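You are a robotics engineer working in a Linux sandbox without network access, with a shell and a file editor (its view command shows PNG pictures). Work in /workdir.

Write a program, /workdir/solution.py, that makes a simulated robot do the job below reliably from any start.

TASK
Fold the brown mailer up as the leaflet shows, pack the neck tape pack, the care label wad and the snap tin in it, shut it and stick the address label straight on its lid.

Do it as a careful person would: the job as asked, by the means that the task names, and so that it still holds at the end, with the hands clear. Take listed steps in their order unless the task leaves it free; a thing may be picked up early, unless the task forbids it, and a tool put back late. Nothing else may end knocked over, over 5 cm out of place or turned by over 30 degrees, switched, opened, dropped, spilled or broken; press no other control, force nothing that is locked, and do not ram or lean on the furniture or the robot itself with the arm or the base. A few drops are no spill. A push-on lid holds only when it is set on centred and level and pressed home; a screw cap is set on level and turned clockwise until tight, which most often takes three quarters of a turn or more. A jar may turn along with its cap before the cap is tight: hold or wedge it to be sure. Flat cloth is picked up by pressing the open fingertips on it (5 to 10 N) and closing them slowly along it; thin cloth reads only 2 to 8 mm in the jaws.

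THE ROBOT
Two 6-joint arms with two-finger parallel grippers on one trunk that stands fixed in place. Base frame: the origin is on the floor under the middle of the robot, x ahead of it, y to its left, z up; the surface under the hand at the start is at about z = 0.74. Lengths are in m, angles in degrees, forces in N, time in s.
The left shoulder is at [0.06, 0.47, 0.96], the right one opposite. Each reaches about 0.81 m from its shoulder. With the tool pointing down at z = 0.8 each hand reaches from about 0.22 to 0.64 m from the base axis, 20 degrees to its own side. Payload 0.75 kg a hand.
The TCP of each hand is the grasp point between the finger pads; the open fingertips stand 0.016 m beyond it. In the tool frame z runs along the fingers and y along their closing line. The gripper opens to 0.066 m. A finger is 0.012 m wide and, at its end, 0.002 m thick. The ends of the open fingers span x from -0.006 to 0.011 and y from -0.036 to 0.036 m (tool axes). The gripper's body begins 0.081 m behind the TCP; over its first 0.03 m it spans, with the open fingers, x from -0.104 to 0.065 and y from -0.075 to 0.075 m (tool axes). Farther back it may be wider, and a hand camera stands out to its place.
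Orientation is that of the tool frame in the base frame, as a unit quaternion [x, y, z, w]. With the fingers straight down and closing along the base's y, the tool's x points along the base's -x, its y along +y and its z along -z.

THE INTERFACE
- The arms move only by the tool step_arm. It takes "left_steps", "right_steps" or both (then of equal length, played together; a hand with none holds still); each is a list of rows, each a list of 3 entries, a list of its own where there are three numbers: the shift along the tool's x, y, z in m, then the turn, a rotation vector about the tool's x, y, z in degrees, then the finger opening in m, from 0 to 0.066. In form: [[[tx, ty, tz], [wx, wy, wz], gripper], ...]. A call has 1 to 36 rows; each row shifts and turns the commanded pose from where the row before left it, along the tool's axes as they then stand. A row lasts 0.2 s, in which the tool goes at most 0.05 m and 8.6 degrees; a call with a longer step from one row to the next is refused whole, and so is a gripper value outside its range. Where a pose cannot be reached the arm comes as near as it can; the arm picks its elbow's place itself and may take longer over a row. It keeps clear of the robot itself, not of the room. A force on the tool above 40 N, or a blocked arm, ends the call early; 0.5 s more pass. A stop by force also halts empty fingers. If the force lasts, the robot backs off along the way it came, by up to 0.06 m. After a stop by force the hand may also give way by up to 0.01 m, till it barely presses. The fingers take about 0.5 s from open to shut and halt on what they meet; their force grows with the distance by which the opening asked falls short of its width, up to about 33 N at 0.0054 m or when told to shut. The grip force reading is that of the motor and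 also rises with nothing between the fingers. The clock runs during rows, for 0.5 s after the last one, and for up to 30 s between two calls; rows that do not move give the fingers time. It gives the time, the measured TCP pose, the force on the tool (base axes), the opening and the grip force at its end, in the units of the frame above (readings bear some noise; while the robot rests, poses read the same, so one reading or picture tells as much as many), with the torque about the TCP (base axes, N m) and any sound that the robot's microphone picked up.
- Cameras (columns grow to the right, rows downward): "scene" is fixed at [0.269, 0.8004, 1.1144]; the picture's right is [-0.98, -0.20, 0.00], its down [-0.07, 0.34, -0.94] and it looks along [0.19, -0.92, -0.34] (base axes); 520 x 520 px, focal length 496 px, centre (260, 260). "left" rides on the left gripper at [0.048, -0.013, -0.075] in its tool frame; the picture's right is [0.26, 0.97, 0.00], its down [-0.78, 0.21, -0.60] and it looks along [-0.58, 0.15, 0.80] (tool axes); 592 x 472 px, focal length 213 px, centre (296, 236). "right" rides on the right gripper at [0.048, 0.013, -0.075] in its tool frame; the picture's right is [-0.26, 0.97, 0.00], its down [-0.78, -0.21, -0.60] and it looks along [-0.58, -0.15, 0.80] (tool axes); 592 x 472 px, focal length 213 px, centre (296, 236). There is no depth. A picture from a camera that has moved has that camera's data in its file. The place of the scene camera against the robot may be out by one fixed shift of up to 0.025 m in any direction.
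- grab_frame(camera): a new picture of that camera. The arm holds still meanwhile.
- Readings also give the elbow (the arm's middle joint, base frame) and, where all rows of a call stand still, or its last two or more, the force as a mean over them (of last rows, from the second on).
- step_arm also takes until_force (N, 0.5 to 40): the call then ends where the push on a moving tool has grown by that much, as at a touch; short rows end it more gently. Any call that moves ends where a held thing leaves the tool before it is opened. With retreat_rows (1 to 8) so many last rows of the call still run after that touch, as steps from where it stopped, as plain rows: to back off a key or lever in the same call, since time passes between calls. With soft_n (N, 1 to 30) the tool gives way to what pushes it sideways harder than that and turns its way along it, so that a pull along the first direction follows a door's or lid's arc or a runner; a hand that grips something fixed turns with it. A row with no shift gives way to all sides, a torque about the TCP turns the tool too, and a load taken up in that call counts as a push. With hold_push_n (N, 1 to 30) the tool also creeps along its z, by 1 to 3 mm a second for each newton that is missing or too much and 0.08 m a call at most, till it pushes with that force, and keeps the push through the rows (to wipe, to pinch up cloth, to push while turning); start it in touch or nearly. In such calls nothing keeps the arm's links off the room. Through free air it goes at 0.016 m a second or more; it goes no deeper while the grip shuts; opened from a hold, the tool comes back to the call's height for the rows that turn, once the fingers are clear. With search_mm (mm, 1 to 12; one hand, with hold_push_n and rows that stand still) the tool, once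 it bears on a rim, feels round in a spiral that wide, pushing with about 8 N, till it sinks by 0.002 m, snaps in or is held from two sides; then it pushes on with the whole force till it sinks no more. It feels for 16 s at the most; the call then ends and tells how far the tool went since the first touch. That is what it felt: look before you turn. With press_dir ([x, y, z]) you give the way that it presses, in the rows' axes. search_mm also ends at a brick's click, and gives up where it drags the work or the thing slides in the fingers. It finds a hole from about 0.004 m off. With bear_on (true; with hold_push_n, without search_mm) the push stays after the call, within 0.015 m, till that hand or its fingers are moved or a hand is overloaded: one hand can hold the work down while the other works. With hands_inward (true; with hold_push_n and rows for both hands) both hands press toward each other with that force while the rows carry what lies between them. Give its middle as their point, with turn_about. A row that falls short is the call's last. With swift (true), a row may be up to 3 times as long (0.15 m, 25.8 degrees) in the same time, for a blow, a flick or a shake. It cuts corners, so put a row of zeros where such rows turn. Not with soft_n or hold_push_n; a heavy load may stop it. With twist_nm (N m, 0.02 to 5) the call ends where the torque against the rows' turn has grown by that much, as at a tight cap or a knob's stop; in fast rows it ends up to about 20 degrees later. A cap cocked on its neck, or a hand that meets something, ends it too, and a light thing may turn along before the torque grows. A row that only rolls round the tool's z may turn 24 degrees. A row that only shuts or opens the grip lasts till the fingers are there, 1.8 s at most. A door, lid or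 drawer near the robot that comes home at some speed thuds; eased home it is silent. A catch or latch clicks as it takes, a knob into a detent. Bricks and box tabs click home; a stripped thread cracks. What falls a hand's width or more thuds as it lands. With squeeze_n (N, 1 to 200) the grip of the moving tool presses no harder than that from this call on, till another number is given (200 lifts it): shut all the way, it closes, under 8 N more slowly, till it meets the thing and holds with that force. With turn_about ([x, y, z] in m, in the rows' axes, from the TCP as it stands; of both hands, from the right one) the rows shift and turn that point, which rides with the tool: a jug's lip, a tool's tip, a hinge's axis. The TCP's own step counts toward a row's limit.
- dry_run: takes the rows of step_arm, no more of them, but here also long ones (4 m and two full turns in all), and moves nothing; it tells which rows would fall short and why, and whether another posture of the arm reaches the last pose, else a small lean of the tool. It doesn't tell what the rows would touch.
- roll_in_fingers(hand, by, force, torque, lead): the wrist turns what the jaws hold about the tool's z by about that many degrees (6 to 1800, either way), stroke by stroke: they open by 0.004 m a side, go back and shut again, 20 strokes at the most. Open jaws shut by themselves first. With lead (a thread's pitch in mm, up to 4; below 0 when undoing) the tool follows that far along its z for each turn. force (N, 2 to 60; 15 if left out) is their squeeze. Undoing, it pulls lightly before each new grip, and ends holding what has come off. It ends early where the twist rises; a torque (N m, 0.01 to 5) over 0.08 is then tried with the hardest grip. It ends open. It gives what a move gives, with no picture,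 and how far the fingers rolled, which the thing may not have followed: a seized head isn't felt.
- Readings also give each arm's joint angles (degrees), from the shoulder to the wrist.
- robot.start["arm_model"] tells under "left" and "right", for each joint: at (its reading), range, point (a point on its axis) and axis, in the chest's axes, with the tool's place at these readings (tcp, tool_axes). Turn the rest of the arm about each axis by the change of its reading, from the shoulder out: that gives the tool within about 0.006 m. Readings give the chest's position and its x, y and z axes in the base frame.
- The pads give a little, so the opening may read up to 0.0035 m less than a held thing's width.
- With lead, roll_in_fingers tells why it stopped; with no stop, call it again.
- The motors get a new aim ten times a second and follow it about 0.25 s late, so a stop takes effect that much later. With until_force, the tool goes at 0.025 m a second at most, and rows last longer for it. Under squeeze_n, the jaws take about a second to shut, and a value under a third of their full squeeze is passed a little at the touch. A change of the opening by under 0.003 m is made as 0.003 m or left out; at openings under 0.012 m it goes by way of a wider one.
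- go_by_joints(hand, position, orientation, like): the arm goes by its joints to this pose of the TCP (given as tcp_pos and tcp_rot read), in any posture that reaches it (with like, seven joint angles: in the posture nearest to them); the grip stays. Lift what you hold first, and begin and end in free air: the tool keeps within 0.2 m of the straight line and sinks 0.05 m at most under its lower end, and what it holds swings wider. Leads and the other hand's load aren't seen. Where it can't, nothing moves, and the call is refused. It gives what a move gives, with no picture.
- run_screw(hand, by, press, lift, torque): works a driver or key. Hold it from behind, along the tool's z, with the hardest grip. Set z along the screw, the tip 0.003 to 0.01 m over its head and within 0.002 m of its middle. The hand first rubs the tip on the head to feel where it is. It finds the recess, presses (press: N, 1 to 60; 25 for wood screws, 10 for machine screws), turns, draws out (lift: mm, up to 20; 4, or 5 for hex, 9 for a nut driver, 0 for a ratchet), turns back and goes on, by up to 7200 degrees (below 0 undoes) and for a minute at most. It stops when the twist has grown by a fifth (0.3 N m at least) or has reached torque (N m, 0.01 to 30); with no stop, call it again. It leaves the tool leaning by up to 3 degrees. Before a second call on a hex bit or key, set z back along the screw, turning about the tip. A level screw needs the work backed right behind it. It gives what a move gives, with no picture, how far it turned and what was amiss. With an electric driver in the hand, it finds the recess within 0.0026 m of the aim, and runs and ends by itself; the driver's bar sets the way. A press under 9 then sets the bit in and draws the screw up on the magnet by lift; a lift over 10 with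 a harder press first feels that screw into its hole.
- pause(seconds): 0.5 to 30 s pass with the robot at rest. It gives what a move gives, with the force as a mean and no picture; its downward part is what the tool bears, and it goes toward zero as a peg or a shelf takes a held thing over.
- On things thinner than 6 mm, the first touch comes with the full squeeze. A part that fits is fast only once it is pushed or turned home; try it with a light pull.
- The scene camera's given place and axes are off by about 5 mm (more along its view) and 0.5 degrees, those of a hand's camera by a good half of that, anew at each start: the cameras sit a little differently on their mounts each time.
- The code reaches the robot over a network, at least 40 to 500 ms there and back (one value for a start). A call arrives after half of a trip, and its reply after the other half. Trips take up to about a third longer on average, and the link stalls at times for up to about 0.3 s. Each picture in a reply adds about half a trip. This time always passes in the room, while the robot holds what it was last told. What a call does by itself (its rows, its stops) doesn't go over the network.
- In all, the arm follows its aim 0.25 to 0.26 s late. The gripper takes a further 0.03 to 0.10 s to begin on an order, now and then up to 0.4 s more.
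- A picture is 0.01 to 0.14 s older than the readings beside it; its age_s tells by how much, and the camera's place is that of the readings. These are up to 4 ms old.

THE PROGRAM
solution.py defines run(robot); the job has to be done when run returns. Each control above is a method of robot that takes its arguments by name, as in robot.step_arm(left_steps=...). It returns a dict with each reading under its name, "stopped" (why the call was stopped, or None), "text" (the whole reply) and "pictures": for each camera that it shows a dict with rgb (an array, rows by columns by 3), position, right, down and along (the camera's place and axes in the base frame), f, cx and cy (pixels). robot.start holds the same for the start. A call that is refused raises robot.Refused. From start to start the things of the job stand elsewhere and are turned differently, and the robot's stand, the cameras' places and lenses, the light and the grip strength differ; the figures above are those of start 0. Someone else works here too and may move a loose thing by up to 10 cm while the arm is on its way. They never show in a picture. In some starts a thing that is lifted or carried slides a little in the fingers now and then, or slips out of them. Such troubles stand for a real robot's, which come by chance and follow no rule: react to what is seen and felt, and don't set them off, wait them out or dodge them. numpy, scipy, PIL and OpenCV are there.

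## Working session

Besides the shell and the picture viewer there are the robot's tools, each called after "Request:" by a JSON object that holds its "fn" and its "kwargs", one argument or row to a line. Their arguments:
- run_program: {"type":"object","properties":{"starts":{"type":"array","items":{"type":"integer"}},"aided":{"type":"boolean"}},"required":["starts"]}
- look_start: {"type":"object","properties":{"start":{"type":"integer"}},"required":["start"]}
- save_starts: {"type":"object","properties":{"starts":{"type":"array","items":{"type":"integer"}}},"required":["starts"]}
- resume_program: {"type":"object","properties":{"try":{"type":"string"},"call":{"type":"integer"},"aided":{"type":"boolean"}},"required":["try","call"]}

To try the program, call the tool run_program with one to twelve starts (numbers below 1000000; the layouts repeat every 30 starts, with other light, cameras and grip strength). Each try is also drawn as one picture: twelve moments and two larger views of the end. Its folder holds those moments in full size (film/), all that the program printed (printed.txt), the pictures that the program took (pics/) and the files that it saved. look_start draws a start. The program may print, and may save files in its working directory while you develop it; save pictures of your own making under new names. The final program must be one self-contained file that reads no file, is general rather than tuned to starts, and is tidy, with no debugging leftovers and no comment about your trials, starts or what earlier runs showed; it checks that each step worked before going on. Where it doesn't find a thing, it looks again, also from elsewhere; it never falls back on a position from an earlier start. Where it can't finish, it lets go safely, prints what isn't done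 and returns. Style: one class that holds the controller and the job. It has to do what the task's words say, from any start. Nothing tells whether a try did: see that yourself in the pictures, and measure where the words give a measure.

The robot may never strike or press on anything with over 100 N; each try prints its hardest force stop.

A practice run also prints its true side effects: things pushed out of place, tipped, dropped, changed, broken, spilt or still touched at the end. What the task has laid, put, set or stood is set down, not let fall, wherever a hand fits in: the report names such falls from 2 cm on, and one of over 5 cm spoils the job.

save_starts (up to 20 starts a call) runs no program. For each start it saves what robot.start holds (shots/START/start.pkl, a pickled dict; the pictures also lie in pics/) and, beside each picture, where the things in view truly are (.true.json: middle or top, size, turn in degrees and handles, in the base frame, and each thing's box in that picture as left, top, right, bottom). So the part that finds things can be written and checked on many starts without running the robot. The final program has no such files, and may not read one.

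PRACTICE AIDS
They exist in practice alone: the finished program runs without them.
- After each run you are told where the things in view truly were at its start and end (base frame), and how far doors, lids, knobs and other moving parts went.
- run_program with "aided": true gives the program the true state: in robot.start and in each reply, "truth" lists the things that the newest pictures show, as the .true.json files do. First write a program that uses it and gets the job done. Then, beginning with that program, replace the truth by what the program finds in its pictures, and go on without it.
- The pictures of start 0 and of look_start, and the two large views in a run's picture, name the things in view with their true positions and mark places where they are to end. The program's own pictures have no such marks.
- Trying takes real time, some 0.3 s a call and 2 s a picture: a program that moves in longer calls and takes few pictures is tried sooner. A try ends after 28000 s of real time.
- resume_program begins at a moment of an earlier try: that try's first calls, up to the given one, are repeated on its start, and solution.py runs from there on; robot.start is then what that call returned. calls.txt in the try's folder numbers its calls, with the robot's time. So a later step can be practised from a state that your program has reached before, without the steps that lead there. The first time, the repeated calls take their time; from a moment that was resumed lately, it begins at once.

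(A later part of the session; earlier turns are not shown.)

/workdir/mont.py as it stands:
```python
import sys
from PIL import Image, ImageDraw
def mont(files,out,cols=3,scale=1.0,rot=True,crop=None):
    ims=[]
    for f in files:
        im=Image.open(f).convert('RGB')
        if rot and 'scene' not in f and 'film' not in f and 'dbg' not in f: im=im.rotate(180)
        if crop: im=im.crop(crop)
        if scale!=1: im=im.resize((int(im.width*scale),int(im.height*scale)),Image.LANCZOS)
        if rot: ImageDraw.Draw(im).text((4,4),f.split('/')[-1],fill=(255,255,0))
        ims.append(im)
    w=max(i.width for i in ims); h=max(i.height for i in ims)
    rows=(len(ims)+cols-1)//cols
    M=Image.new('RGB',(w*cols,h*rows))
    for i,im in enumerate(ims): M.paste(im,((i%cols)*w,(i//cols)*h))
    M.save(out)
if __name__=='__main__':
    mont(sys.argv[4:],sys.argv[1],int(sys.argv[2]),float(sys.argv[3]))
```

```bash
cd /workdir && cat src/f_lid.py src/g_pack.py && cat pic.sh && ls runs/108_start47 && sed -n '/MARK wings/,/MARK packed/p' runs/108_start47/out.txt | cut -c1-260
```

```text
    # ---------------------------------------------------------------- lid flaps and shutting

    def bend_flap(self, hand, flap, spot, skews, camera, angle):
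        """Pinches a flap of the lid and turns it inward; it springs back to a good half of the angle."""
        name = flap if flap == "tuck" else f"{hand} {flap}"

        def hold(fold, gap=0.0):
            skew = np.interp(fold, (0, 110), skews)
            turn = pointing((-sin(skew), -cos(skew), 0), camera * np.array([-cos(skew), sin(skew), 0]))
            panel = name.replace("right", "left")
            return self.riding(pose((*spot, 1.5), turn, gap), panel, {**self.angles, panel: fold})

        start = hold(self.angles[name], 40)
        self.reach(hand, drawn_back(start, 0.05))
        self.play(hand, start, speed=0.08)
        self.pinch(hand, flap)
        self.play(hand, *map(hold, np.linspace(self.angles[name], angle, 7)), speed=0.06, free=False, wait=10)
        self.snap(name, hand)  #D
        self.angles[name] = 0.56 * angle
        self.play(hand, *map(hold, np.linspace(angle, self.angles[name], 4)), speed=0.06, free=False)
        self.grip(hand, 24)
        self.move({hand: drawn_back(self.aim[hand], 0.05)})

    def crimp_wing(self, hand, angle):
        """Pushes a wing over and squeezes it against the lid, with one finger behind the lid."""
        def squeeze(fold, radius=40.0, play=0.0):
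            v, w = 81.6 + radius * cos(fold) + 1.5 * sin(fold), 1.5 + radius * sin(fold) - 1.5 * cos(fold)
            turn = pointing((-sin(20), -cos(20), 0), np.array([-1.0, 0, 0]))
            return self.riding(pose((186, v + 2, w), turn, w + play, finger=np.sign(turn[2, 1])), "lid", self.angles)

        start = squeeze(self.angles[f"{hand} wing"] - 22, play=22)
        self.reach(hand, drawn_back(start, 0.03))
        self.play(hand, start, *[squeeze(fold, play=12) for fold in np.linspace(self.angles[f"{hand} wing"], 118, 5)],
                  speed=0.05, free=False)
        self.snap("pushed", hand)  #D
        self.play(hand, *map(squeeze, np.linspace(122, angle, 6)), speed=0.02, free=False, wait=2)
        self.say("crimp", self.reading[f"{hand}_finger_gap"], self.aim[hand].gap)  #D
        self.wait(10)
        self.snap("crimped", hand)  #D
        self.play(hand, *[squeeze(fold, play=8) for fold in (150, 135, 120, 100, 80)], speed=0.05, free=False)
        self.move({hand: drawn_back(self.aim[hand], 0.04)})
        self.angles[f"{hand} wing"] = 0.595 * angle

    def fold_lid_flaps(self, hand):
        """Folds in the wing on this side, and with the left hand the tuck flap too."""
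        wing = f"{hand} wing"
        self.stand_by(hand)
        self.hold_wall(OTHER[hand])
        self.glance([hand], {"lid": (-45, -10), wing: (self.angles[wing] - 20, self.angles[wing] + 20)})
        if hand == "left" and self.angles["tuck"] < 45:
            self.bend_flap(hand, "tuck", (271, 58), (25, 20), -1, 115)
            self.stand_by(hand)
            self.glance([hand], {"lid": (-45, -10), "tuck": (40, 90), wing: (0, 30)})
        if self.angles[wing] < 45:
            self.bend_flap(hand, "wing", (186, 122), (55, 25), 1, 105)
        self.crimp_wing(hand, 160)
        self.leave_wall(OTHER[hand])
        self.observe({"lid": (-45, -10), "tuck": (40, 90), wing: (60, 120)})
        self.check(self.angles[wing] > 85, f"the {wing} did not stay folded")

    def pin_wall(self, hand):
        """Presses on top of a side wall from outside, clear of the wing that is to slide in beside it."""
        aim = pose((12, 89.5, 66.5), facing(-90, 38, -90), 0)
        self.reach(hand, drawn_back(aim, 0.05))
        self.play(hand, shifted(aim, UP * 0.006), speed=0.06)
        self.settle(hand)
        self.play(hand, aim, pushing(aim, 0, 0, -15), speed=0.02, free=False, wait=1)
        self.relax(hand)

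    def shut_lid(self, hand):
        """Draws the lid forward, then nips lid and tuck flap so that the flap dips in behind the front wall."""
        def on(panel, u, lid, tuck=0.0):
            return 1000 * self.riding(pose((u, 34, 0), DOWN), panel, {"back": 90, "lid": lid, "tuck": tuck}).p

        def finger(spot, far, lean, gap):
            turn = ry(-lean) @ facing(-90, 4)
            return pose(spot, turn, gap, finger=far * np.sign(turn[0, 1]))

        def draw(lid):
            return finger(on("lid", 211, lid) + (np.interp(lid, (0, 45), (10, 2)), 0, 0), -1, 0, 20)

        def nip(lid, tuck, force=0.0):
            chord = on("lid", 187, lid) - on("tuck", 266, lid, tuck)
            lean = max(-10, np.degrees(np.arctan2(chord[2], chord[0])))
            aim = finger(on("tuck", 266, lid, tuck), -1, lean, min(66, np.linalg.norm(chord)))
            return pushing(aim, *aim.turn[:, 2] * force)

        def shut(lid, lean=0):
            return pushing(finger(on("lid", 187, lid), 1, lean, 62), 0, 0, -3)

        behind = draw(self.angles["lid"] - 8)
        self.reach(hand, drawn_back(behind, 0.085))
        self.play(hand, behind, speed=0.08)
        self.play(hand, *map(draw, np.linspace(self.angles["lid"], 52, 9)), speed=0.06, free=False, wait=10)
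        self.snap("drawn", hand)  #D
        tuck = self.angles["tuck"]
        self.play(hand, draw(38), draw(24), shifted(draw(24), UP * 0.04), shifted(nip(24, tuck), UP * 0.02), speed=0.08)
        self.snap("over", hand, "scene")  #D
        for stage in ([nip(24, tuck), nip(35, tuck + 8, 1), nip(44, 80, 2)], [nip(47, 95, 3), nip(50, 108, 4), nip(52, 119, 5)],
                      [nip(58, 119, 5), nip(65, 115, 5)], [shut(68, 15), shut(80, 8)], [shut(90), pushing(shut(90), 0, 0, -10)]):
            self.play(hand, *stage, speed=0.04, free=False, wait=2)
            self.snap("shutting", hand, "scene"); self.say("aim", 1000 * self.to_box(self.aim[hand].p), self.aim[hand].gap, self.reading[f"{hand}_finger_gap"])  #D

    # ---------------------------------------------------------------- packing

    @staticmethod
    def item_grip(lean, gap=0.0):
        """The fingers astride an item, in the item's frame: the origin under its middle, x along it."""
        return pose((2, 0, 6.5), facing(0, lean), gap)

    def item_aim(self, name):
        """The lean and aim at which the left hand takes an item most easily, across its width."""
        place, (length, width, _) = self.places[name], THINGS[name].size
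        foot = (*place[:2], TABLE + self.ground(name, place))
        headings = np.arange(0, 360, 30) if length == width else place[2] + np.array([0, 180])
        grips = [(lean, moved(self.item_grip(lean, min(66, width + 22)), rz(heading), foot))
                 for lean in (17, 6, 28) for heading in headings]
        return max(grips, key=lambda grip: min(self.comfort("left", grip[1], drawn_back(grip[1], 0.07)), 30)
                   - 1.2 * abs(grip[0] - 17))

    def holds(self, name):
        return self.rehearsal is not None or 1000 * self.reading["left_finger_gap"] > THINGS[name].size[1] / 2

    def pick(self, name):
        """Takes an item, following it if it is moved meanwhile. Returns the lean of the grip, or None."""
        lean, aim = self.item_aim(name)
        if self.rehearsal is not None:
            self.elsewhere += [aim, drawn_back(aim, 0.07)]
            return lean
        self.travel("left", drawn_back(aim, 0.07)._replace(gap=OPEN))
        for height, most in ((0.03, 0.02), (0.0, 0.006)):
            self.settle("left", within=0.002)
            gone = self.spot("left", name)
            if gone > most:
                self.move({"left": shifted(self.aim["left"], UP * 0.04)})
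                if gone == np.inf:
                    self.locate("left", name)
                return None
            place, heading = self.places[name], np.degrees(np.arctan2(*aim.turn[1::-1, 2]))
            heading += 0 if name == "snap tin" else wrap(place[2] - heading, 180)
            aim = moved(self.item_grip(lean, 1000 * aim.gap), rz(heading), (*place[:2], TABLE + self.ground(name, place)))
            self.move({"left": drawn_back(aim, height)}, speed=0.05)
        gap = self.grip("left", 0, wait=6, squeeze_n=14)
        self.say("held", name, lean, gap)  #D
        if not self.holds(name):
            self.grip("left", 66, squeeze_n=200)
        self.way_back["left"] = [shifted(self.aim["left"], UP * 0.09), self.aim["left"]]
        self.move({"left": shifted(self.aim["left"], UP * 0.07)}, speed=0.06)
        return lean if self.aim["left"].gap == 0 and self.holds(name) else None

    def stow(self, name, lean):
        """Sets the item down in the box; near a side wall it is tilted so that the fingers clear that wall."""
        (berth, tilt), width = BERTHS[name], THINGS[name].size[1]
        edge = np.array([0, -np.sign(tilt) * width / 2000, 0])
        ahead = np.interp(lean, (17, 28), (0.005, 0.012))
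        down = moved(self.item_grip(lean), rx(tilt), edge - rx(tilt) @ edge + (ahead, berth / 1000, CARD))
        over = shifted(down, down.turn[:, 2] * 0.085 / down.turn[2, 2] * (0.4, 1, 1))
        self.reach("left", pose((-20, 160, 100), facing(-10, 20)), speed=0.15)
        for aim, speed in ((over, 0.1), (drawn_back(down, 0.03), 0.05), (drawn_back(down, 0.012), 0.04)):
            if not self.holds(name):
                return False
            self.play("left", aim, speed=speed)
        self.settle("left")
        self.play("left", pushing(down, 0, 0, -2), speed=0.02, free=False, wait=1)
        self.snap("down", "left", "right")  #D
        self.grip("left", width + 8, squeeze_n=200)
        self.play("left", drawn_back(down, 0.02)._replace(gap=None), speed=0.03)
        self.play("left", over._replace(gap=None), speed=0.08)
        return True

    def packed(self, name):
        """Looks into the box, and notes where the item lies there."""
        if self.rehearsal is not None:
            return True
        self.reach("left", pose((-25, 25, 130), facing(0, 22), 66))
        place = self.find([self.look("left")], name, self.box, 0.09)
        if place is not None and self.ground(name, place) == CARD:
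            self.say("in box", name, 1000 * self.to_box(np.r_[place[:2], 0])[:2], wrap(place[2] - self.box[2], 180))  #D
            return True
        return False

    def pack_item(self, name):
        for _ in range(7):
            lean = self.pick(name)
            stowed = lean is not None and self.stow(name, lean)
            self.way_back.clear()
            if lean is None:
                continue
            if self.packed(name):
                return
            if self.seek("left", name):
                return self.check(stowed, f"the {name} was dropped and not found again")
        raise Setback(f"the {name} could not be put in the box")

    def pack(self):
        self.stand_by("right")
        for name in [name for name in BERTHS if name in self.places]:
            self.pack_item(name)
            self.places = {other: place for other, place in self.places.items() if other != name}
        self.observe()
#!/bin/bash
# pic.sh TRY first last [cols scale]
cd /workdir; python3 - "$@" <<'P'
import sys,glob
from mont import mont
a=sys.argv[1:]; F=sorted(glob.glob(f'runs/{a[0]}/s[0-9]*.png') or glob.glob(f'runs/{a[0]}*/s[0-9]*.png'))
if ',' in a[1]: F=[F[int(i)-1] for i in a[1].split(',') if i]
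else:
    i,j=int(a[1]),int(a[2]); F=F[i:] if i<0 else F[i-1:j]
mont(F,'dbg/a.png',int(a[3]) if len(a)>3 else 4,float(a[4]) if len(a)>4 else 0.7,rot=False)
P
cal.pkl
calls.txt
ears.pkl
film
film.png
find40.pkl
find42.pkl
find563.pkl
find565.pkl
find582.pkl
find585.pkl
find587.pkl
find602.pkl
find604.pkl
find606.pkl
find621.pkl
lbe.pkl
lears.pkl
left.pkl
lwing.pkl
out.txt
packed.pkl
pics
printed.txt
rbe.pkl
right.pkl
s001.png
s002.png
s003.png
s004.png
s005.png
s006.png
s007.png
s008.png
s009.png
s010.png
s011.png
s012.png
s013.png
s014.png
s015.png
s016.png
s017.png
s018.png
s019.png
s020.png
s021.png
s022.png
s023.png
s024.png
s025.png
s026.png
s027.png
s028.png
s029.png
s030.png
s031.png
s032.png
s033.png
s034.png
s035.png
s036.png
s037.png
s038.png
s039.png
s040.png
s041.png
s042.png
s043.png
s044.png
s045.png
s046.png
s047.png
s048.png
s049.png
s050.png
s051.png
s052.png
s053.png
s054.png
s055.png
s056.png
s057.png
s058.png
s059.png
s060.png
s061.png
s062.png
s063.png
s064.png
s065.png
s066.png
s067.png
s068.png
s069.png
s070.png
s071.png
s072.png
s073.png
s074.png
s075.png
s076.png
s077.png
s078.png
s079.png
s080.png
s081.png
s082.png
s083.png
s084.png
s085.png
s086.png
s087.png
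s088.png
s089.png
s090.png
s091.png
s092.png
s093.png
s094.png
s095.png
s096.png
s097.png
s098.png
s099.png
s100.png
s101.png
s102.png
s103.png
s104.png
s105.png
s106.png
s107.png
s108.png
s109.png
s110.png
s111.png
s112.png
s113.png
s114.png
s115.png
s116.png
s117.png
s118.png
s119.png
s120.png
s121.png
s122.png
s123.png
s124.png
s125.png
s126.png
s127.png
s128.png
s129.png
s130.png
s131.png
s132.png
s133.png
s134.png
s135.png
s136.png
s137.png
s138.png
s139.png
s140.png
s141.png
s142.png
s143.png
s144.png
s145.png
s146.png
s147.png
s148.png
s149.png
s150.png
s151.png
s152.png
s153.png
s154.png
s155.png
s156.png
s157.png
s158.png
s159.png
s160.png
s161.png
s162.png
s163.png
s164.png
s165.png
s166.png
s167.png
s168.png
s169.png
s170.png
s171.png
s172.png
s173.png
s174.png
s175.png
s176.png
s177.png
s178.png
s179.png
s180.png
s181.png
solution.py
trace.txt
view106.pkl
view112.pkl
view121.pkl
view123.pkl
view129.pkl
view150.pkl
view159.pkl
view164.pkl
view166.pkl
view181.pkl
view203.pkl
view215.pkl
view236.pkl
view257.pkl
view269.pkl
view290.pkl
view302.pkl
view323.pkl
view335.pkl
view351.pkl
view360.pkl
view370.pkl
view397.pkl
view409.pkl
view421.pkl
view430.pkl
view439.pkl
view449.pkl
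view46.pkl
view478.pkl
view490.pkl
view498.pkl
view508.pkl
view531.pkl
view537.pkl
view560.pkl
view61.pkl
view625.pkl
view637.pkl
view673.pkl
view681.pkl
view719.pkl
view727.pkl
view76.pkl
view762.pkl
view770.pkl
view805.pkl
view91.pkl
walls.pkl
wings.pkl
MARK wings call 560 t 1337.0
    STAGE 'pack') [365.3  35.8   0.3] ('left ease', 19)
[563] find neck tape pack [1.0, 1.0] [347.8 497.6  10. ] err [-3.2 -3.4 -1. ] (0.756, 0, 0)
[565] find neck tape pack [1.0, 0.96] [348.2 498.   10. ] err [-2.8 -3.  -1. ] (0.756, 0, 0)
    held neck tape pack 6 34.8
[577] down box [0.366, 0.021, 0.742] -1 t0 F=90 B=88 L=-54 T=64? lfe=90 lbe=90? rfe=90? rbe=90? lo=90 lt=89 li=90 ro=90 rt=89 ri=91 lw=95? rw=90? | l[  5.3 -45.1  13.2] F[-7 10  8] r[ -20.9 -192.   172.8] F[ 2  2 -2]
[582] find neck tape pack [1.0, 0.99] [367.  -11.4 179.4] err [-5.  -3.4 -1.6] (0.751, 0, 0)
    in box neck tape pack [  1.5 -47.3] -0.9283749945082604
[585] find care label wad [1.0, 0.32] [378.5 363.5  17.1] err [-4.5 -3.5 -0.9] (0.757, 0, 0)
[587] find care label wad [0.84, 0.3] [378.5 363.5  16.8] err [-4.5 -3.5 -1.2] (0.757, 0, 0)
    held care label wad 17 27.3
[597] down box [0.366, 0.025, 0.741] -2 t0 F=90 B=89 L=-32 T=89? lfe=90 lbe=90 rfe=90? rbe=90? lo=90 lt=89 li=90 ro=90? rt=89? ri=91 lw=95 rw=90 | l[ 5.3 50.8 11.7] F[ 1 -5  6] r[ -20.7 -191.8  176. ] F[ 1  0 -1]
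[602] find care label wad [1.0, 1.0] [369.4  87.7 178.1] err [-5.6 -2.3  0.1] (0.752, 0, 0)
    in box care label wad [ 4.4 51.9] -2.2408749945082604
[604] find snap tin [0.89, 0.88] [366.8 431.1   8.8] err [-4.2 -1.9 -5.2] (0.757, 0, 0)
[606] find snap tin [0.85, 0.81] [366.7 430.9  -6.2] err [ -4.3  -2.1 -20.2] (0.757, 0, 0)
    held snap tin 17 41.9
[616] down box [0.366, 0.027, 0.741] -5 t0 F=90 B=89 L=-32? T=74? lfe=90 lbe=90 rfe=90? rbe=90? lo=90 lt=89 li=90 ro=90 rt=89 ri=91 lw=95? rw=90? | l[ 8.  1. 17.] F[-8 12 12] r[ -20.8 -191.8  176.9] F[0 0 0]
[621] find snap tin [1.0, 0.66] [369.8  37.6  13.5] err [ -7.2  -2.4 -59.5] (0.752, 0, 0)
    in box snap tin [4.5 1.7] 13.19662500549174
[625] see box [0.366, 0.025, 0.741] -5 t0 F=90? B=89? L=-32? T=74? lfe=90 lbe=90? rfe=90? rbe=90? lo=90 lt=89 li=90 ro=90 rt=89 ri=91 lw=95 rw=90 | l[-36.3 202.  169.3] F[ 6 -4 -1] r[   3.4 -177.9  177.1] F[-1 -1  1]
      fit 0.92 [359.8  21.3  -5.7] {}
MARK packed call 625 t 1475.4
```

```bash
cd /workdir && cat src/a_head.py src/b1_arm.py
```

```text
"""Folds a roll-end mailer, packs it, shuts it and labels it.

Lengths are in metres and angles in degrees. The box frame has its origin under
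the middle of the mailer's floor, u toward the lid, v to the left and w up.
"""
import copy
import re
from collections import namedtuple
from contextlib import suppress
from functools import partial
from itertools import product
from operator import methodcaller

import cv2
import numpy as np
from scipy.ndimage import distance_transform_edt, map_coordinates
from scipy.spatial import cKDTree
from scipy.spatial.transform import Rotation

HANDS = ("left", "right")
SIDE = {"left": 1, "right": -1}
OTHER = {"left": "right", "right": "left"}
UP = np.array([0.0, 0.0, 1.0])
DOWN = np.diag([-1.0, 1.0, -1.0])
TABLE = 0.74
PLINTH = (0.184, 0.86)  # the robot's plinth: below this height the hands keep ahead of this x
LEAFLET = (0.62, 0.21)  # the leaflet stands beyond this x, within this y of the middle
SUNDRIES = (0.38, -0.38, 0.8)  # other work stands beyond this x and y, up to this height
MAP_CORNER, MAP_CELL, MAP_CELLS = np.array([0.1, -0.7, TABLE]), 0.005, (140, 290, 44)
OPEN = 0.066
ROW_TIME = 0.2
NEAR = 0.02  # a camera sees nothing nearer than this

# The arm: links, joint ranges, stiffness (N m a degree) and where the fingertips end.
UPPER_ARM = np.array([0.06, 0.0, 0.3])
FOREARM = 0.3
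HAND = 0.1997
TIP = 0.016
RANGES = np.array([[-172, 172], [-101, 67], [20, 175], [-172, 172], [-102, 123.5], [-172, 172]])
EASY = np.array([[-173, 173], [-102, 68], [22, 176], [-173, 173], [8, 124], [-173, 173]])
STIFFNESS = np.radians([130.0, 190.0, 230.0, 30.0, 60.0, 20.0])

# Spread of an arm's unknowns: joint zeros, joint give, joint play, camera shift and turn, foot shift and tilt.
ARM_SPREAD = np.array([1.0, 0.6, 0.6, 2.0, 2.0, 2.5] + [0.03, 0.08, 0.3, 0.3] + [0.1, 0.1]
                      + [0.0025] * 3 + [0.25] * 3 + [0.001] * 3 + [0.15] * 2)

CARD = 0.003
LID_TOP = 0.065
Aim = namedtuple("Aim", "p turn gap push", defaults=(None, (0.0, 0.0, 0.0)))
Panel = namedtuple("Panel", "parent hinge out outline")
Thing = namedtuple("Thing", "size colour")

# Length, width and height (mm) of the loose things.
THINGS = {"neck tape pack": Thing((70, 36, 17), "olive"), "care label wad": Thing((58, 28, 18), "white"),
          "snap tin": Thing((43, 43, 18), "blue"), "board": Thing((110, 190, 8), "any"),
          "label": Thing((89, 44, 0), "white")}
FEEDER = (120, 118, 76)
FEEDER_BEHIND = 0.061  # from the middle of the label that it offers
LABEL_HANGS, LABEL_DROOP = np.array([0.011, 0.023, -0.018]), 35  # the held label's middle from the fingertips, and its slope
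# Each item's place across the box (mm), and its tilt as it is set down there.
BERTHS = {"neck tape pack": (-49, -18), "care label wad": (53, 18), "snap tin": (4, 0)}


def rot(vector):
    """Rotation matrix of a rotation vector in degrees."""
    return cv2.Rodrigues(np.radians(np.asarray(vector, float)))[0]


def rotvec(matrix):
    return Rotation.from_matrix(matrix).as_rotvec(degrees=True)


def rx(angle):
    return rot([angle, 0, 0])


def ry(angle):
    return rot([0, angle, 0])


def rz(angle):
    return rot([0, 0, angle])


def unit(vector):
    vector = np.asarray(vector, float)
    return vector / (np.linalg.norm(vector, axis=-1, keepdims=True) + 1e-12)


def wrap(angle, period=360.0):
    return (angle + period / 2) % period - period / 2


def facing(heading, lean=0.0, roll=0.0):
    """Tool axes: fingers down and leant toward the heading; without roll the camera is on the lower side."""
    return rz(heading) @ ry(-lean) @ DOWN @ rz(roll)


def pointing(along, camera):
    """Tool axes from the way the fingers point and the side the camera is on."""
    z = unit(along)
    x = unit(camera - z * np.dot(camera, z))
    return np.column_stack([x, np.cross(z, x), z])


def pose(point, turn, gap=0.0, push=(0, 0, 0), finger=0):
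    """An aim from millimetres: for the point between the fingertips, or for the tip of one finger (1 or -1)."""
    return Aim((np.array(point) - finger * turn[:, 1] * gap / 2) / 1000, turn, gap / 1000, np.array(push, float))


def moved(aim, turn, shift):
    return Aim(turn @ aim.p + shift, turn @ aim.turn, aim.gap, turn @ aim.push)


def pushing(aim, *force):
    return aim._replace(push=np.array(force, float))


def shifted(aim, shift):
    return aim._replace(p=aim.p + shift)


def drawn_back(aim, distance):
    return aim._replace(p=aim.p - aim.turn[:, 2] * distance, push=np.zeros(3))


def thinned(points, cell=0.012, top=PLINTH[1] + 0.03):
    """One point for each cell that these points fill, up to a height."""
    points = points[points[:, 2] < top]
    return points[np.unique(np.round(points / cell), axis=0, return_index=True)[1]]


def spread_out(points, places):
    """Points that go with the mailer, for each of these places of it."""
    return points @ Rotation.from_euler("z", -places[:, 2:], degrees=True).as_matrix() + places[:, None] * (1, 1, 0)


def sin(angle):
    return np.sin(np.radians(angle))


def cos(angle):
    return np.cos(np.radians(angle))


def mailer_panels():
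    """The blank as it lies flat: each panel's parent, hinge, way out from the hinge and outline (mm)."""
    def mirrored(half):
        return half + [(u, -v) for u, v in half[::-1]]

    panels = {
        "floor": (None, (0, 0), (1, 0), mirrored([(-56.6, 93.2), (56.6, 93.2)])),
        "front": ("floor", (-56.6, 0), (-1, 0),
                  mirrored([(-109.3, 0.1), (-112.3, 7.3), (-119.6, 10.3), (-119.6, 90), (-56.6, 90)])),
        "back": ("floor", (56.6, 0), (1, 0), mirrored([(56.6, 90), (119.6, 90)])),
        "lid": ("back", (119.6, 0), (1, 0), mirrored([(119.6, 82.3), (229, 82.3)])),
        "tuck": ("lid", (229, 0), (1, 0), mirrored([(229, 77.6), (268.7, 77.6), (281.4, 72.3), (286.7, 59.6)])),
    }
    ear = [(59.7, 90), (59.7, 139.7), (62.7, 142.7), (101.8, 142.7), (116.8, 115.9), (116.8, 90)]
    inner = [(53.9, 163.2), (51, 224.7), (39, 224.7), (38, 227.5), (20, 227.5), (19, 224.7)]
    wing = [(122, 81.6), (126.5, 98.3), (136, 111.6), (149, 122.8), (166, 136.3), (204.2, 136.3), (223.1, 83),
            (223.1, 81.6)]
    sided = {
        "front ear": ("front", 90, [(-u, v) for u, v in ear]),
        "back ear": ("back", 90, ear),
        "outer": ("floor", 93.2, [(-58.1, 93.2), (-58.1, 156.3), (58.1, 156.3), (58.1, 93.2)]),
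        "top": ("outer", 156.3, [(-53.9, 156.3), (-53.9, 163.2), (53.9, 163.2), (53.9, 156.3)]),
        "inner": ("top", 163.2, inner + [(-u, v) for u, v in inner[::-1]]),
        "wing": ("lid", 81.6, wing),
    }
    for hand, side in SIDE.items():
        for name, (parent, hinge, outline) in sided.items():
            parent = f"{hand} {parent}" if parent in sided else parent
            panels[f"{hand} {name}"] = (parent, (0, side * hinge), (0, side), [(u, side * v) for u, v in outline])
    return {name: Panel(parent, np.array([*hinge, 500 * CARD]) / 1000, np.array([*out, 0.0]), np.array(outline) / 1000)
            for name, (parent, hinge, out, outline) in panels.items()}


def block(xs, ys, behind, step=15):
    """Points all over a block of the gripper (mm; tool axes, from the fingertips)."""
    spans = [np.linspace(a, b, max(2, round((b - a) / step) + 1)) for a, b in (xs, ys, behind)]
    return np.stack(np.meshgrid(*spans), -1).reshape(-1, 3) * (0.001, 0.001, -0.001)


def finger_edges():
    """Points along the four edges of the finger on the +y side (tool axes, from its tip)."""
    behind = np.r_[0:56:4, 60:90:8]
    width = np.interp(behind, (0, 14, 40, 55, 70), (7, 8.5, 21, 28, 24))
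    faces = (behind / 16, np.interp(behind, (0, 40, 55), (2.5, 21, 25)))
    return np.vstack([np.c_[2 + side * width, face, -behind] for side in (-1, 1) for face in faces]) / 1000


FINGER = finger_edges()
GRIPPER_BODY = np.vstack([block((-30, 30), (-75, 75), (97, 112)), block((-35, 30), (-30, 30), (125, 230), 30),
                          block((-110, -50), (-25, 25), (112, 150), 20), block((45, 65), (-25, 25), (83, 105), 20)])
PANELS = mailer_panels()
SLOTS = [np.array([(17.5, 84.6), (41.5, 84.6), (41.5, 89.3), (17.5, 89.3)]) * (su, sv) / 1000
         for su in (1, -1) for sv in (1, -1)]
# Where each hand looks at the blank from: u, v and w (mm), heading, lean and roll.
SIGHTINGS = ((100, 50, 200, 30, 0, 0), (90, -20, 110, 50, 25, 0), (40, 40, 70, 60, 12, -70), (20, 100, 100, 60, -5, -20),
             (0, 60, 80, 60, 10, 45), (80, 130, 60, 50, 15, -80), (-30, 100, 130, 70, 20, 20))
# Where each hand looks for the loose things from: x, y and heading.
LOOKOUTS = ((0.33, 0.33, 0), (0.34, 0.2, 25), (0.3, 0.44, -20), (0.33, 0.14, -10), (0.3, 0.42, 25))
WALLS = {"front": (70, 110), "back": (60, 110), "lid": (-60, 0)}
LID_PINCH = pose((170, 66, 1.5), pointing((-sin(33), -cos(33), 0), np.array([1.0, 0, 0])))
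FRONT_PINCH = pose((-100, 40, 1.5), pointing((cos(12), -sin(12), 0), np.array([0, 1.0, 0])))


class Setback(Exception):
    """A step did not work and could not be mended."""


class MailerJob:
    def __init__(self, robot):
        self.robot = robot
        self.reading = robot.start
        self.shoulder = {h: np.array(robot.start["arm_model"][h]["point"][1]) + robot.start["chest position"]
                         for h in HANDS}
        self.errors = {h: np.zeros(len(ARM_SPREAD)) for h in HANDS}
        self.mount, self.command, self.aim, self.planned = {}, {}, {}, {}
        self.slack = {h: np.zeros(6) for h in HANDS}
        self.trim = {h: np.zeros((2, 6)) for h in HANDS}
        for h in HANDS:
            p, turn = self.read_pose(h)
            picture = robot.start["pictures"][h]
            self.mount[h] = (turn.T @ (picture["position"] - p), turn.T @ self.given_axes(picture))
            self.take_over(h, OPEN)
        self.box = np.zeros(3)
        self.angles = dict.fromkeys(PANELS, 0.0)
        self.places, self.white, self.way_back = {}, {}, {}
        self.clicks, self.adrift = 0, set()
        self.rehearsal = None
        self.prepare_model()
        self.map_room()

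    # ---------------------------------------------------------------- kinematics

    def chain(self, hand, q):
        """Joint axes, points on them, and the TCP's place and axes for these joint angles."""
        s, shoulder = -SIDE[hand], self.shoulder[hand]
        waist = rz(s * q[0])
        upper = waist @ ry(q[1])
        fore = upper @ ry(q[2])
        elbow = shoulder + upper @ UPPER_ARM
        wrist = elbow + fore[:, 2] * FOREARM
        pitch = fore @ rz(s * q[3]) @ ry(q[4])
        turn = pitch @ rz(s * q[5])
        axes = np.array([s * UP, upper[:, 1], upper[:, 1], s * fore[:, 2], pitch[:, 1], s * turn[:, 2]])
        return axes, np.array([shoulder, shoulder, elbow, wrist, wrist, wrist]), wrist + turn[:, 2] * HAND, turn

    def solve(self, hand, p, turn, near=None):
        """Joint angles that put the TCP at one pose or many; out of reach the elbow comes out straight."""
        x, y, z = np.moveaxis(p - turn[..., 2] * HAND - self.shoulder[hand], -1, 0)
        upper, offset = np.linalg.norm(UPPER_ARM), np.arctan2(UPPER_ARM[0], UPPER_ARM[2])
        bend = np.arccos(np.clip((x * x + y * y + z * z - upper ** 2 - FOREARM ** 2) / (2 * upper * FOREARM), -1, 1))
        lean = np.arctan2(np.hypot(x, y), z) - np.arctan2(FOREARM * np.sin(bend), upper + FOREARM * np.cos(bend))
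        waist = np.arctan2(y, x)
        m = Rotation.from_euler("ZY", np.stack([waist, lean + bend], -1)).inv().as_matrix() @ turn
        wrist = [np.arctan2(m[..., 1, 2], m[..., 0, 2]), np.arccos(np.clip(m[..., 2, 2], -1, 1)),
                 np.arctan2(m[..., 2, 1], -m[..., 2, 0])]
        s = -SIDE[hand]
        q = np.degrees(np.stack([waist, lean - offset, bend + offset, *wrist], -1)) * (s, 1, 1, s, 1, s)
        if near is None:
            return q
        return min(q, wrap(q * (1, 1, 1, 1, -1, 1) + (0, 0, 0, 180, 0, 180)), key=lambda q: abs(wrap(q - near)).sum())

    def ease(self, hand, tips, turns):
        """How many degrees the arm keeps from its joint stops, a straight elbow and a straight wrist at these poses."""
        q = self.solve(hand, tips - TIP * turns[..., 2], turns)
        q -= self.joint_errors(hand, np.median(q.reshape(-1, 6), 0), self.errors[hand])
        return np.minimum(q - EASY[:, 0], EASY[:, 1] - q).min(-1)

    def load(self, hand, q):
        """The torque that the arm's own weight puts on each joint."""
        axes, points, _, turn = self.chain(hand, q)
        masses = ((1, 0.8, 0.25 * points[1] + 0.75 * points[2]), (2, 0.75, (points[2] + points[3]) / 2),
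                  (4, 0.75, points[3] + 0.085 * turn[:, 2]))
        torque = np.zeros(6)
        for last, mass, middle in masses:
            arm = middle - points
            torque[:last + 1] += (9.8 * mass * (arm[:, 0] * axes[:, 1] - arm[:, 1] * axes[:, 0]))[:last + 1]
        return torque

    def joint_errors(self, hand, q, errors):
        torque = self.load(hand, q)
        shift = errors[:6].copy()
        shift[1:5] += errors[6:10] * torque[1:5]
        shift[3:5] += errors[10:12] * np.tanh(torque[3:5] / 0.05)
        return shift

    def true_pose(self, hand, q, errors=None):
        """Where the TCP truly is at these joint readings."""
        errors = self.errors[hand] if errors is None else errors
        p, turn = self.chain(hand, q + self.joint_errors(hand, q, errors))[2:]
        tilt = rot([*errors[21:23], 0])
        return self.shoulder[hand] + errors[18:21] + tilt @ (p - self.shoulder[hand]), tilt @ turn

    def joints_for(self, hand, tip, turn, near=None):
        """The joint readings at which the fingertips truly stand there, or None. Just out of reach the tool leans."""
        errors = self.errors[hand]
        back = rot([*errors[21:23], 0]).T
        tip, turn = back @ (tip - self.shoulder[hand] - errors[18:21]), back @ turn
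        for lean in range(15):
            leant = rot(lean * unit(np.cross(turn[:, 2], tip))) @ turn
            q = self.solve(hand, self.shoulder[hand] + tip - TIP * leant[:, 2], leant, near)
            q = q - self.joint_errors(hand, q, errors)
            if np.all((q > RANGES[:, 0]) & (q < RANGES[:, 1])):
                return q
        return None

    def read_pose(self, hand):
        turn = Rotation.from_quat(self.reading[f"{hand}_tcp_rot"]).as_matrix()
        return np.array(self.reading[f"{hand}_tcp_pos"]), turn

    def joints(self, hand):
        coarse = np.delete(self.reading[f"{hand}_joint angles"], 2)
        fine = self.solve(hand, *self.read_pose(hand), coarse)
        return coarse if abs(fine - coarse).max() > 1 else (fine + coarse) / 2

    def tip(self, hand):
        """The true place of the fingertips and the tool's axes."""
        if self.rehearsal is not None:
            return self.aim[hand][:2]
        p, turn = self.true_pose(hand, self.joints(hand))
        return p + TIP * turn[:, 2], turn

    # ---------------------------------------------------------------- motion

    def send(self, rows, **options):
        if self.rehearsal is None:
            self.reading = self.robot.step_arm(**{f"{hand}_steps": steps for hand, steps in rows.items()}, **options)
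            self.clicks += self.reading["text"].count("click")

    def take_over(self, hand, gap):
        """Carries on from the measured pose, which is what the robot commands after a stop."""
        self.command[hand] = self.read_pose(hand)
        self.aim[hand] = Aim(*self.tip(hand), gap)
        self.planned[hand] = self.joints(hand)

    def pin_command(self, hand, p, turn, like):
        """Goes by the joints to a commanded pose in free air. After a stop, this is the only way to know it again."""
        self.reading = self.robot.go_by_joints(hand=hand, position=p.tolist(), like=np.insert(like, 2, 0).tolist(),
                                               orientation=Rotation.from_matrix(turn).as_quat().tolist())
        self.take_over(hand, self.aim[hand].gap)
        if not self.reading["stopped"]:
            self.command[hand] = (p, turn)
            self.adrift = self.adrift - {hand}

    def jump(self, hand, tip, turn):
        q = self.joints_for(hand, tip, turn)
        self.pin_command(hand, *self.chain(hand, q)[2:], q)

    def lead(self, hand, q, slack):
        """How far the command has to lead each joint against its friction and sag."""
        torque = self.load(hand, q)
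        friction = np.array([0.19, 0.5 + 0.08 * abs(torque[1]), 0.45, 0.18, 0.27, 0.17])
        sag = np.array([0, 0.2, 0.17, 0, 0.1, 0]) + np.array([0, 0.17, 0, 0.8, 0.55, 0]) * torque
        share = (slack + 1) / 2
        return slack * friction - sag + (1 - share) * self.trim[hand][0] + share * self.trim[hand][1]

    def give(self, hand, q, aim):
        """How far the command has to lie beyond each joint for the fingertips to push as the aim asks."""
        axes, points = self.chain(hand, q)[:2]
        return np.cross(axes, aim.p - points) @ np.asarray(aim.push) / STIFFNESS

    def rows_to(self, hand, aims, gently=False):
        """Rows of step_arm that take the hand through these aims, one row each. Gently, the lead changes sides slowly."""
        poses, q, slack, most = [], self.planned[hand], self.slack[hand], 0.25 if gently else 2
        wanted = q + self.give(hand, q, self.aim[hand])
        for aim in aims:
            before, q = q, self.joints_for(hand, aim.p, aim.turn, q)
            if q is None or abs(q - before).max() > 75:
                raise Setback(f"the {hand} hand cannot reach {np.round(aim.p, 3)}")
            before, wanted = wanted, q + self.give(hand, q, aim)
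            slack = np.clip(slack + np.clip((wanted - before) / 0.08, -most, most), -1, 1)
            poses.append((*self.chain(hand, wanted + self.lead(hand, q, slack))[2:], aim.gap))
        rows, (p, turn) = [], self.command[hand]
        for goal, axes, gap in poses:
            shift, spin = turn.T @ (goal - p), rotvec(turn.T @ axes)
            scale = max(1.0, np.linalg.norm(shift) / 0.049, np.linalg.norm(spin) / 8.5)
            rows.append([(shift / scale).tolist(), (spin / scale).tolist(), float(gap)])
            p, turn = p + turn @ shift / scale, turn @ rot(spin / scale)
        return rows, (p, turn), q, slack

    def move(self, paths, speed=0.12, spin=35.0, wait=0, free=True, gently=False, **options):
        """Takes the hands through their aims together, in straight lines. Returns False after a stop.

        Springy card between the fingers can look like a lost load, so the hands go on after such a stop."""
        paths = {h: [path] if isinstance(path, Aim) else list(path) for h, path in paths.items()}
        steps, last = {h: [] for h in paths}, {h: self.aim[h] for h in paths}
        for i in range(max(map(len, paths.values()))):
            goals = {h: path[min(i, len(path) - 1)] for h, path in paths.items()}
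            turns = {h: rotvec(last[h].turn.T @ goals[h].turn) for h in paths}
            count = max(max(np.linalg.norm(goals[h].p - last[h].p) / speed, np.linalg.norm(turns[h]) / spin,
                            np.linalg.norm(np.subtract(goals[h].push, last[h].push)) / (5 if gently else 25)) for h in paths)
            count = max(1, int(np.ceil(count / ROW_TIME - 1e-6)))
            for h, goal in goals.items():
                a, gap = last[h], last[h].gap if goal.gap is None else goal.gap
                steps[h] += [Aim(a.p + (goal.p - a.p) * t, a.turn @ rot(turns[h] * t), gap,
                                 np.add(a.push, np.subtract(goal.push, a.push) * t))
                             for t in np.arange(1, count + 1) / count]
                last[h] = steps[h][-1]
        if self.rehearsal is not None:
            self.rehearsal += [(h, aim) for h in paths for aim in steps[h][::-3]]
            self.aim.update(last)
            return True
        for h in paths:
            steps[h] += [last[h]] * wait
            self.rows_to(h, steps[h])
        first = 0
        while first < max(map(len, steps.values())):
            plans = {h: self.rows_to(h, steps[h][first:first + 36], gently) for h in paths}
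            self.send({h: plan[0] for h, plan in plans.items()}, **options)
            for h, (rows, self.command[h], self.planned[h], self.slack[h]) in plans.items():
                self.aim[h] = steps[h][first + len(rows) - 1]
            if not self.reading["stopped"]:
                first += 36
                continue
            self.after_stop(paths)
            row = re.search(r"row (\d+).*left the tool", self.reading["stopped"])
            if not row:
                return False
            first = min(first + int(row[1]), max(map(len, steps.values())) - 1)
        if free:
            for h in paths:
                self.learn_friction(h, 0.4)
        return True

    def after_stop(self, hands):
        for h in hands:
            self.take_over(h, self.aim[h].gap)
        self.adrift = self.adrift | set(hands)

    def learn_friction(self, hand, gain):
        miss = self.planned[hand] - self.joints(hand)
        for row, way in enumerate((-1, 1)):
            driven = self.slack[hand] * way > 0.99
            self.trim[hand][row] = np.clip(self.trim[hand][row] + gain * miss * driven, -1.0, 1.0)

    def settle(self, *hands, within=0.0012, tries=3):
        """Nudges the joints until the fingertips stand at their aims."""
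        for _ in range(tries):
            off = [h for h in hands if np.linalg.norm(self.tip(h)[0] - self.aim[h].p) > within]
            if not off:
                return
            for h in off:
                self.learn_friction(h, 0.5)
                self.planned[h] = self.joints(h)
            self.move({h: self.aim[h] for h in off}, wait=1)

    def relax(self, hand):
        """Takes the lead against friction out of the command, so that the joints do not creep."""
        if self.rehearsal is None:
            self.slack[hand] = np.zeros(6)
            rows, self.command[hand] = self.rows_to(hand, [self.aim[hand]])[:2]
            self.send({hand: rows})

    def grip(self, hand, gap, wait=2, **options):
        """Works the fingers alone and returns the opening that they reach (both in millimetres)."""
        gap = gap / 1000
        self.aim[hand] = self.aim[hand]._replace(gap=gap)
        self.send({hand: [[[0, 0, 0], [0, 0, 0], gap]] * wait}, **options)
        if self.reading["stopped"] and self.rehearsal is None:
            self.after_stop([hand])
        return 1000 * self.reading[f"{hand}_finger_gap"]
```

```bash
cd /workdir && grep -n "def snap" -A22 dev.py; grep -c . runs/108_start47/out.txt; ./pic.sh 108_start47 -45 0 9 0.35; ls runs/108_start47/film; tail -30 runs/108_start47/printed.txt | cut -c1-200 | tail -5
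```

```text
47:    def snap(s, tag, *cams):
48-        if s.rehearsal is not None: return
49-        n0=s.spy.n; vs=[s.look(c) for c in cams or ('scene',)]; s.keep(vs,tag)
50-        for t in s.spy.truth.values():
51-            if t['n']>n0: t['n']=s.spy.n
52-        s.tell(tag); return vs
53-    def true_angles(s):
54-        for k,t in s.spy.truth.items():
55-            if k in SHORT: s.angles[LONG.get(k,k)]=t['now']
56-    def force(s,h): return np.array(s.reading[f'{h}_wrist_force'])
57-    def say(s,*a):
58-        if s.rehearsal is None: say('   ',*a)
59-    def seen(s,views,names=(),share=0):
60-        s.keep(views,'see'); n0=s.spy.n-len(views)
61-        for t in s.spy.truth.values():
62-            if t['n']>n0: t['n']=s.spy.n
63-        s.tell('see'); say('      fit',round(share,2),s.box*(1000,1000,1),{k:round(float(s.angles[k]),1) for k in names or ()})
64-        _pk.dump(([{k:v for k,v in w.items() if k not in('blue','brown','dark','card')} for w in views],s.box,dict(s.angles),dict(s.spy.truth)),open(f'view{s.spy.n}.pkl','wb'))
65-    def keep(s,views,tag):
66-        for v in views:
67-            s.k+=1; im=v['rgb'] if v['camera']=='scene' else v['rgb'][::-1,::-1]
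68-            im=np.ascontiguousarray(im[...,::-1]); cv2.putText(im,f'{s.k} {tag} {s.spy.n}',(6,18),0,0.6,(0,255,255),2); cv2.imwrite(f's{s.k:03d}.png',im)
69-    def truth_obstacles(s,T=None):
279
00_0s.png
01_104s.png
02_279s.png
03_722s.png
04_965s.png
05_1262s.png
06_1552s.png
07_1620s.png
08_1635s.png
09_1703s.png
10_1768s.png
11_1794s.png
```

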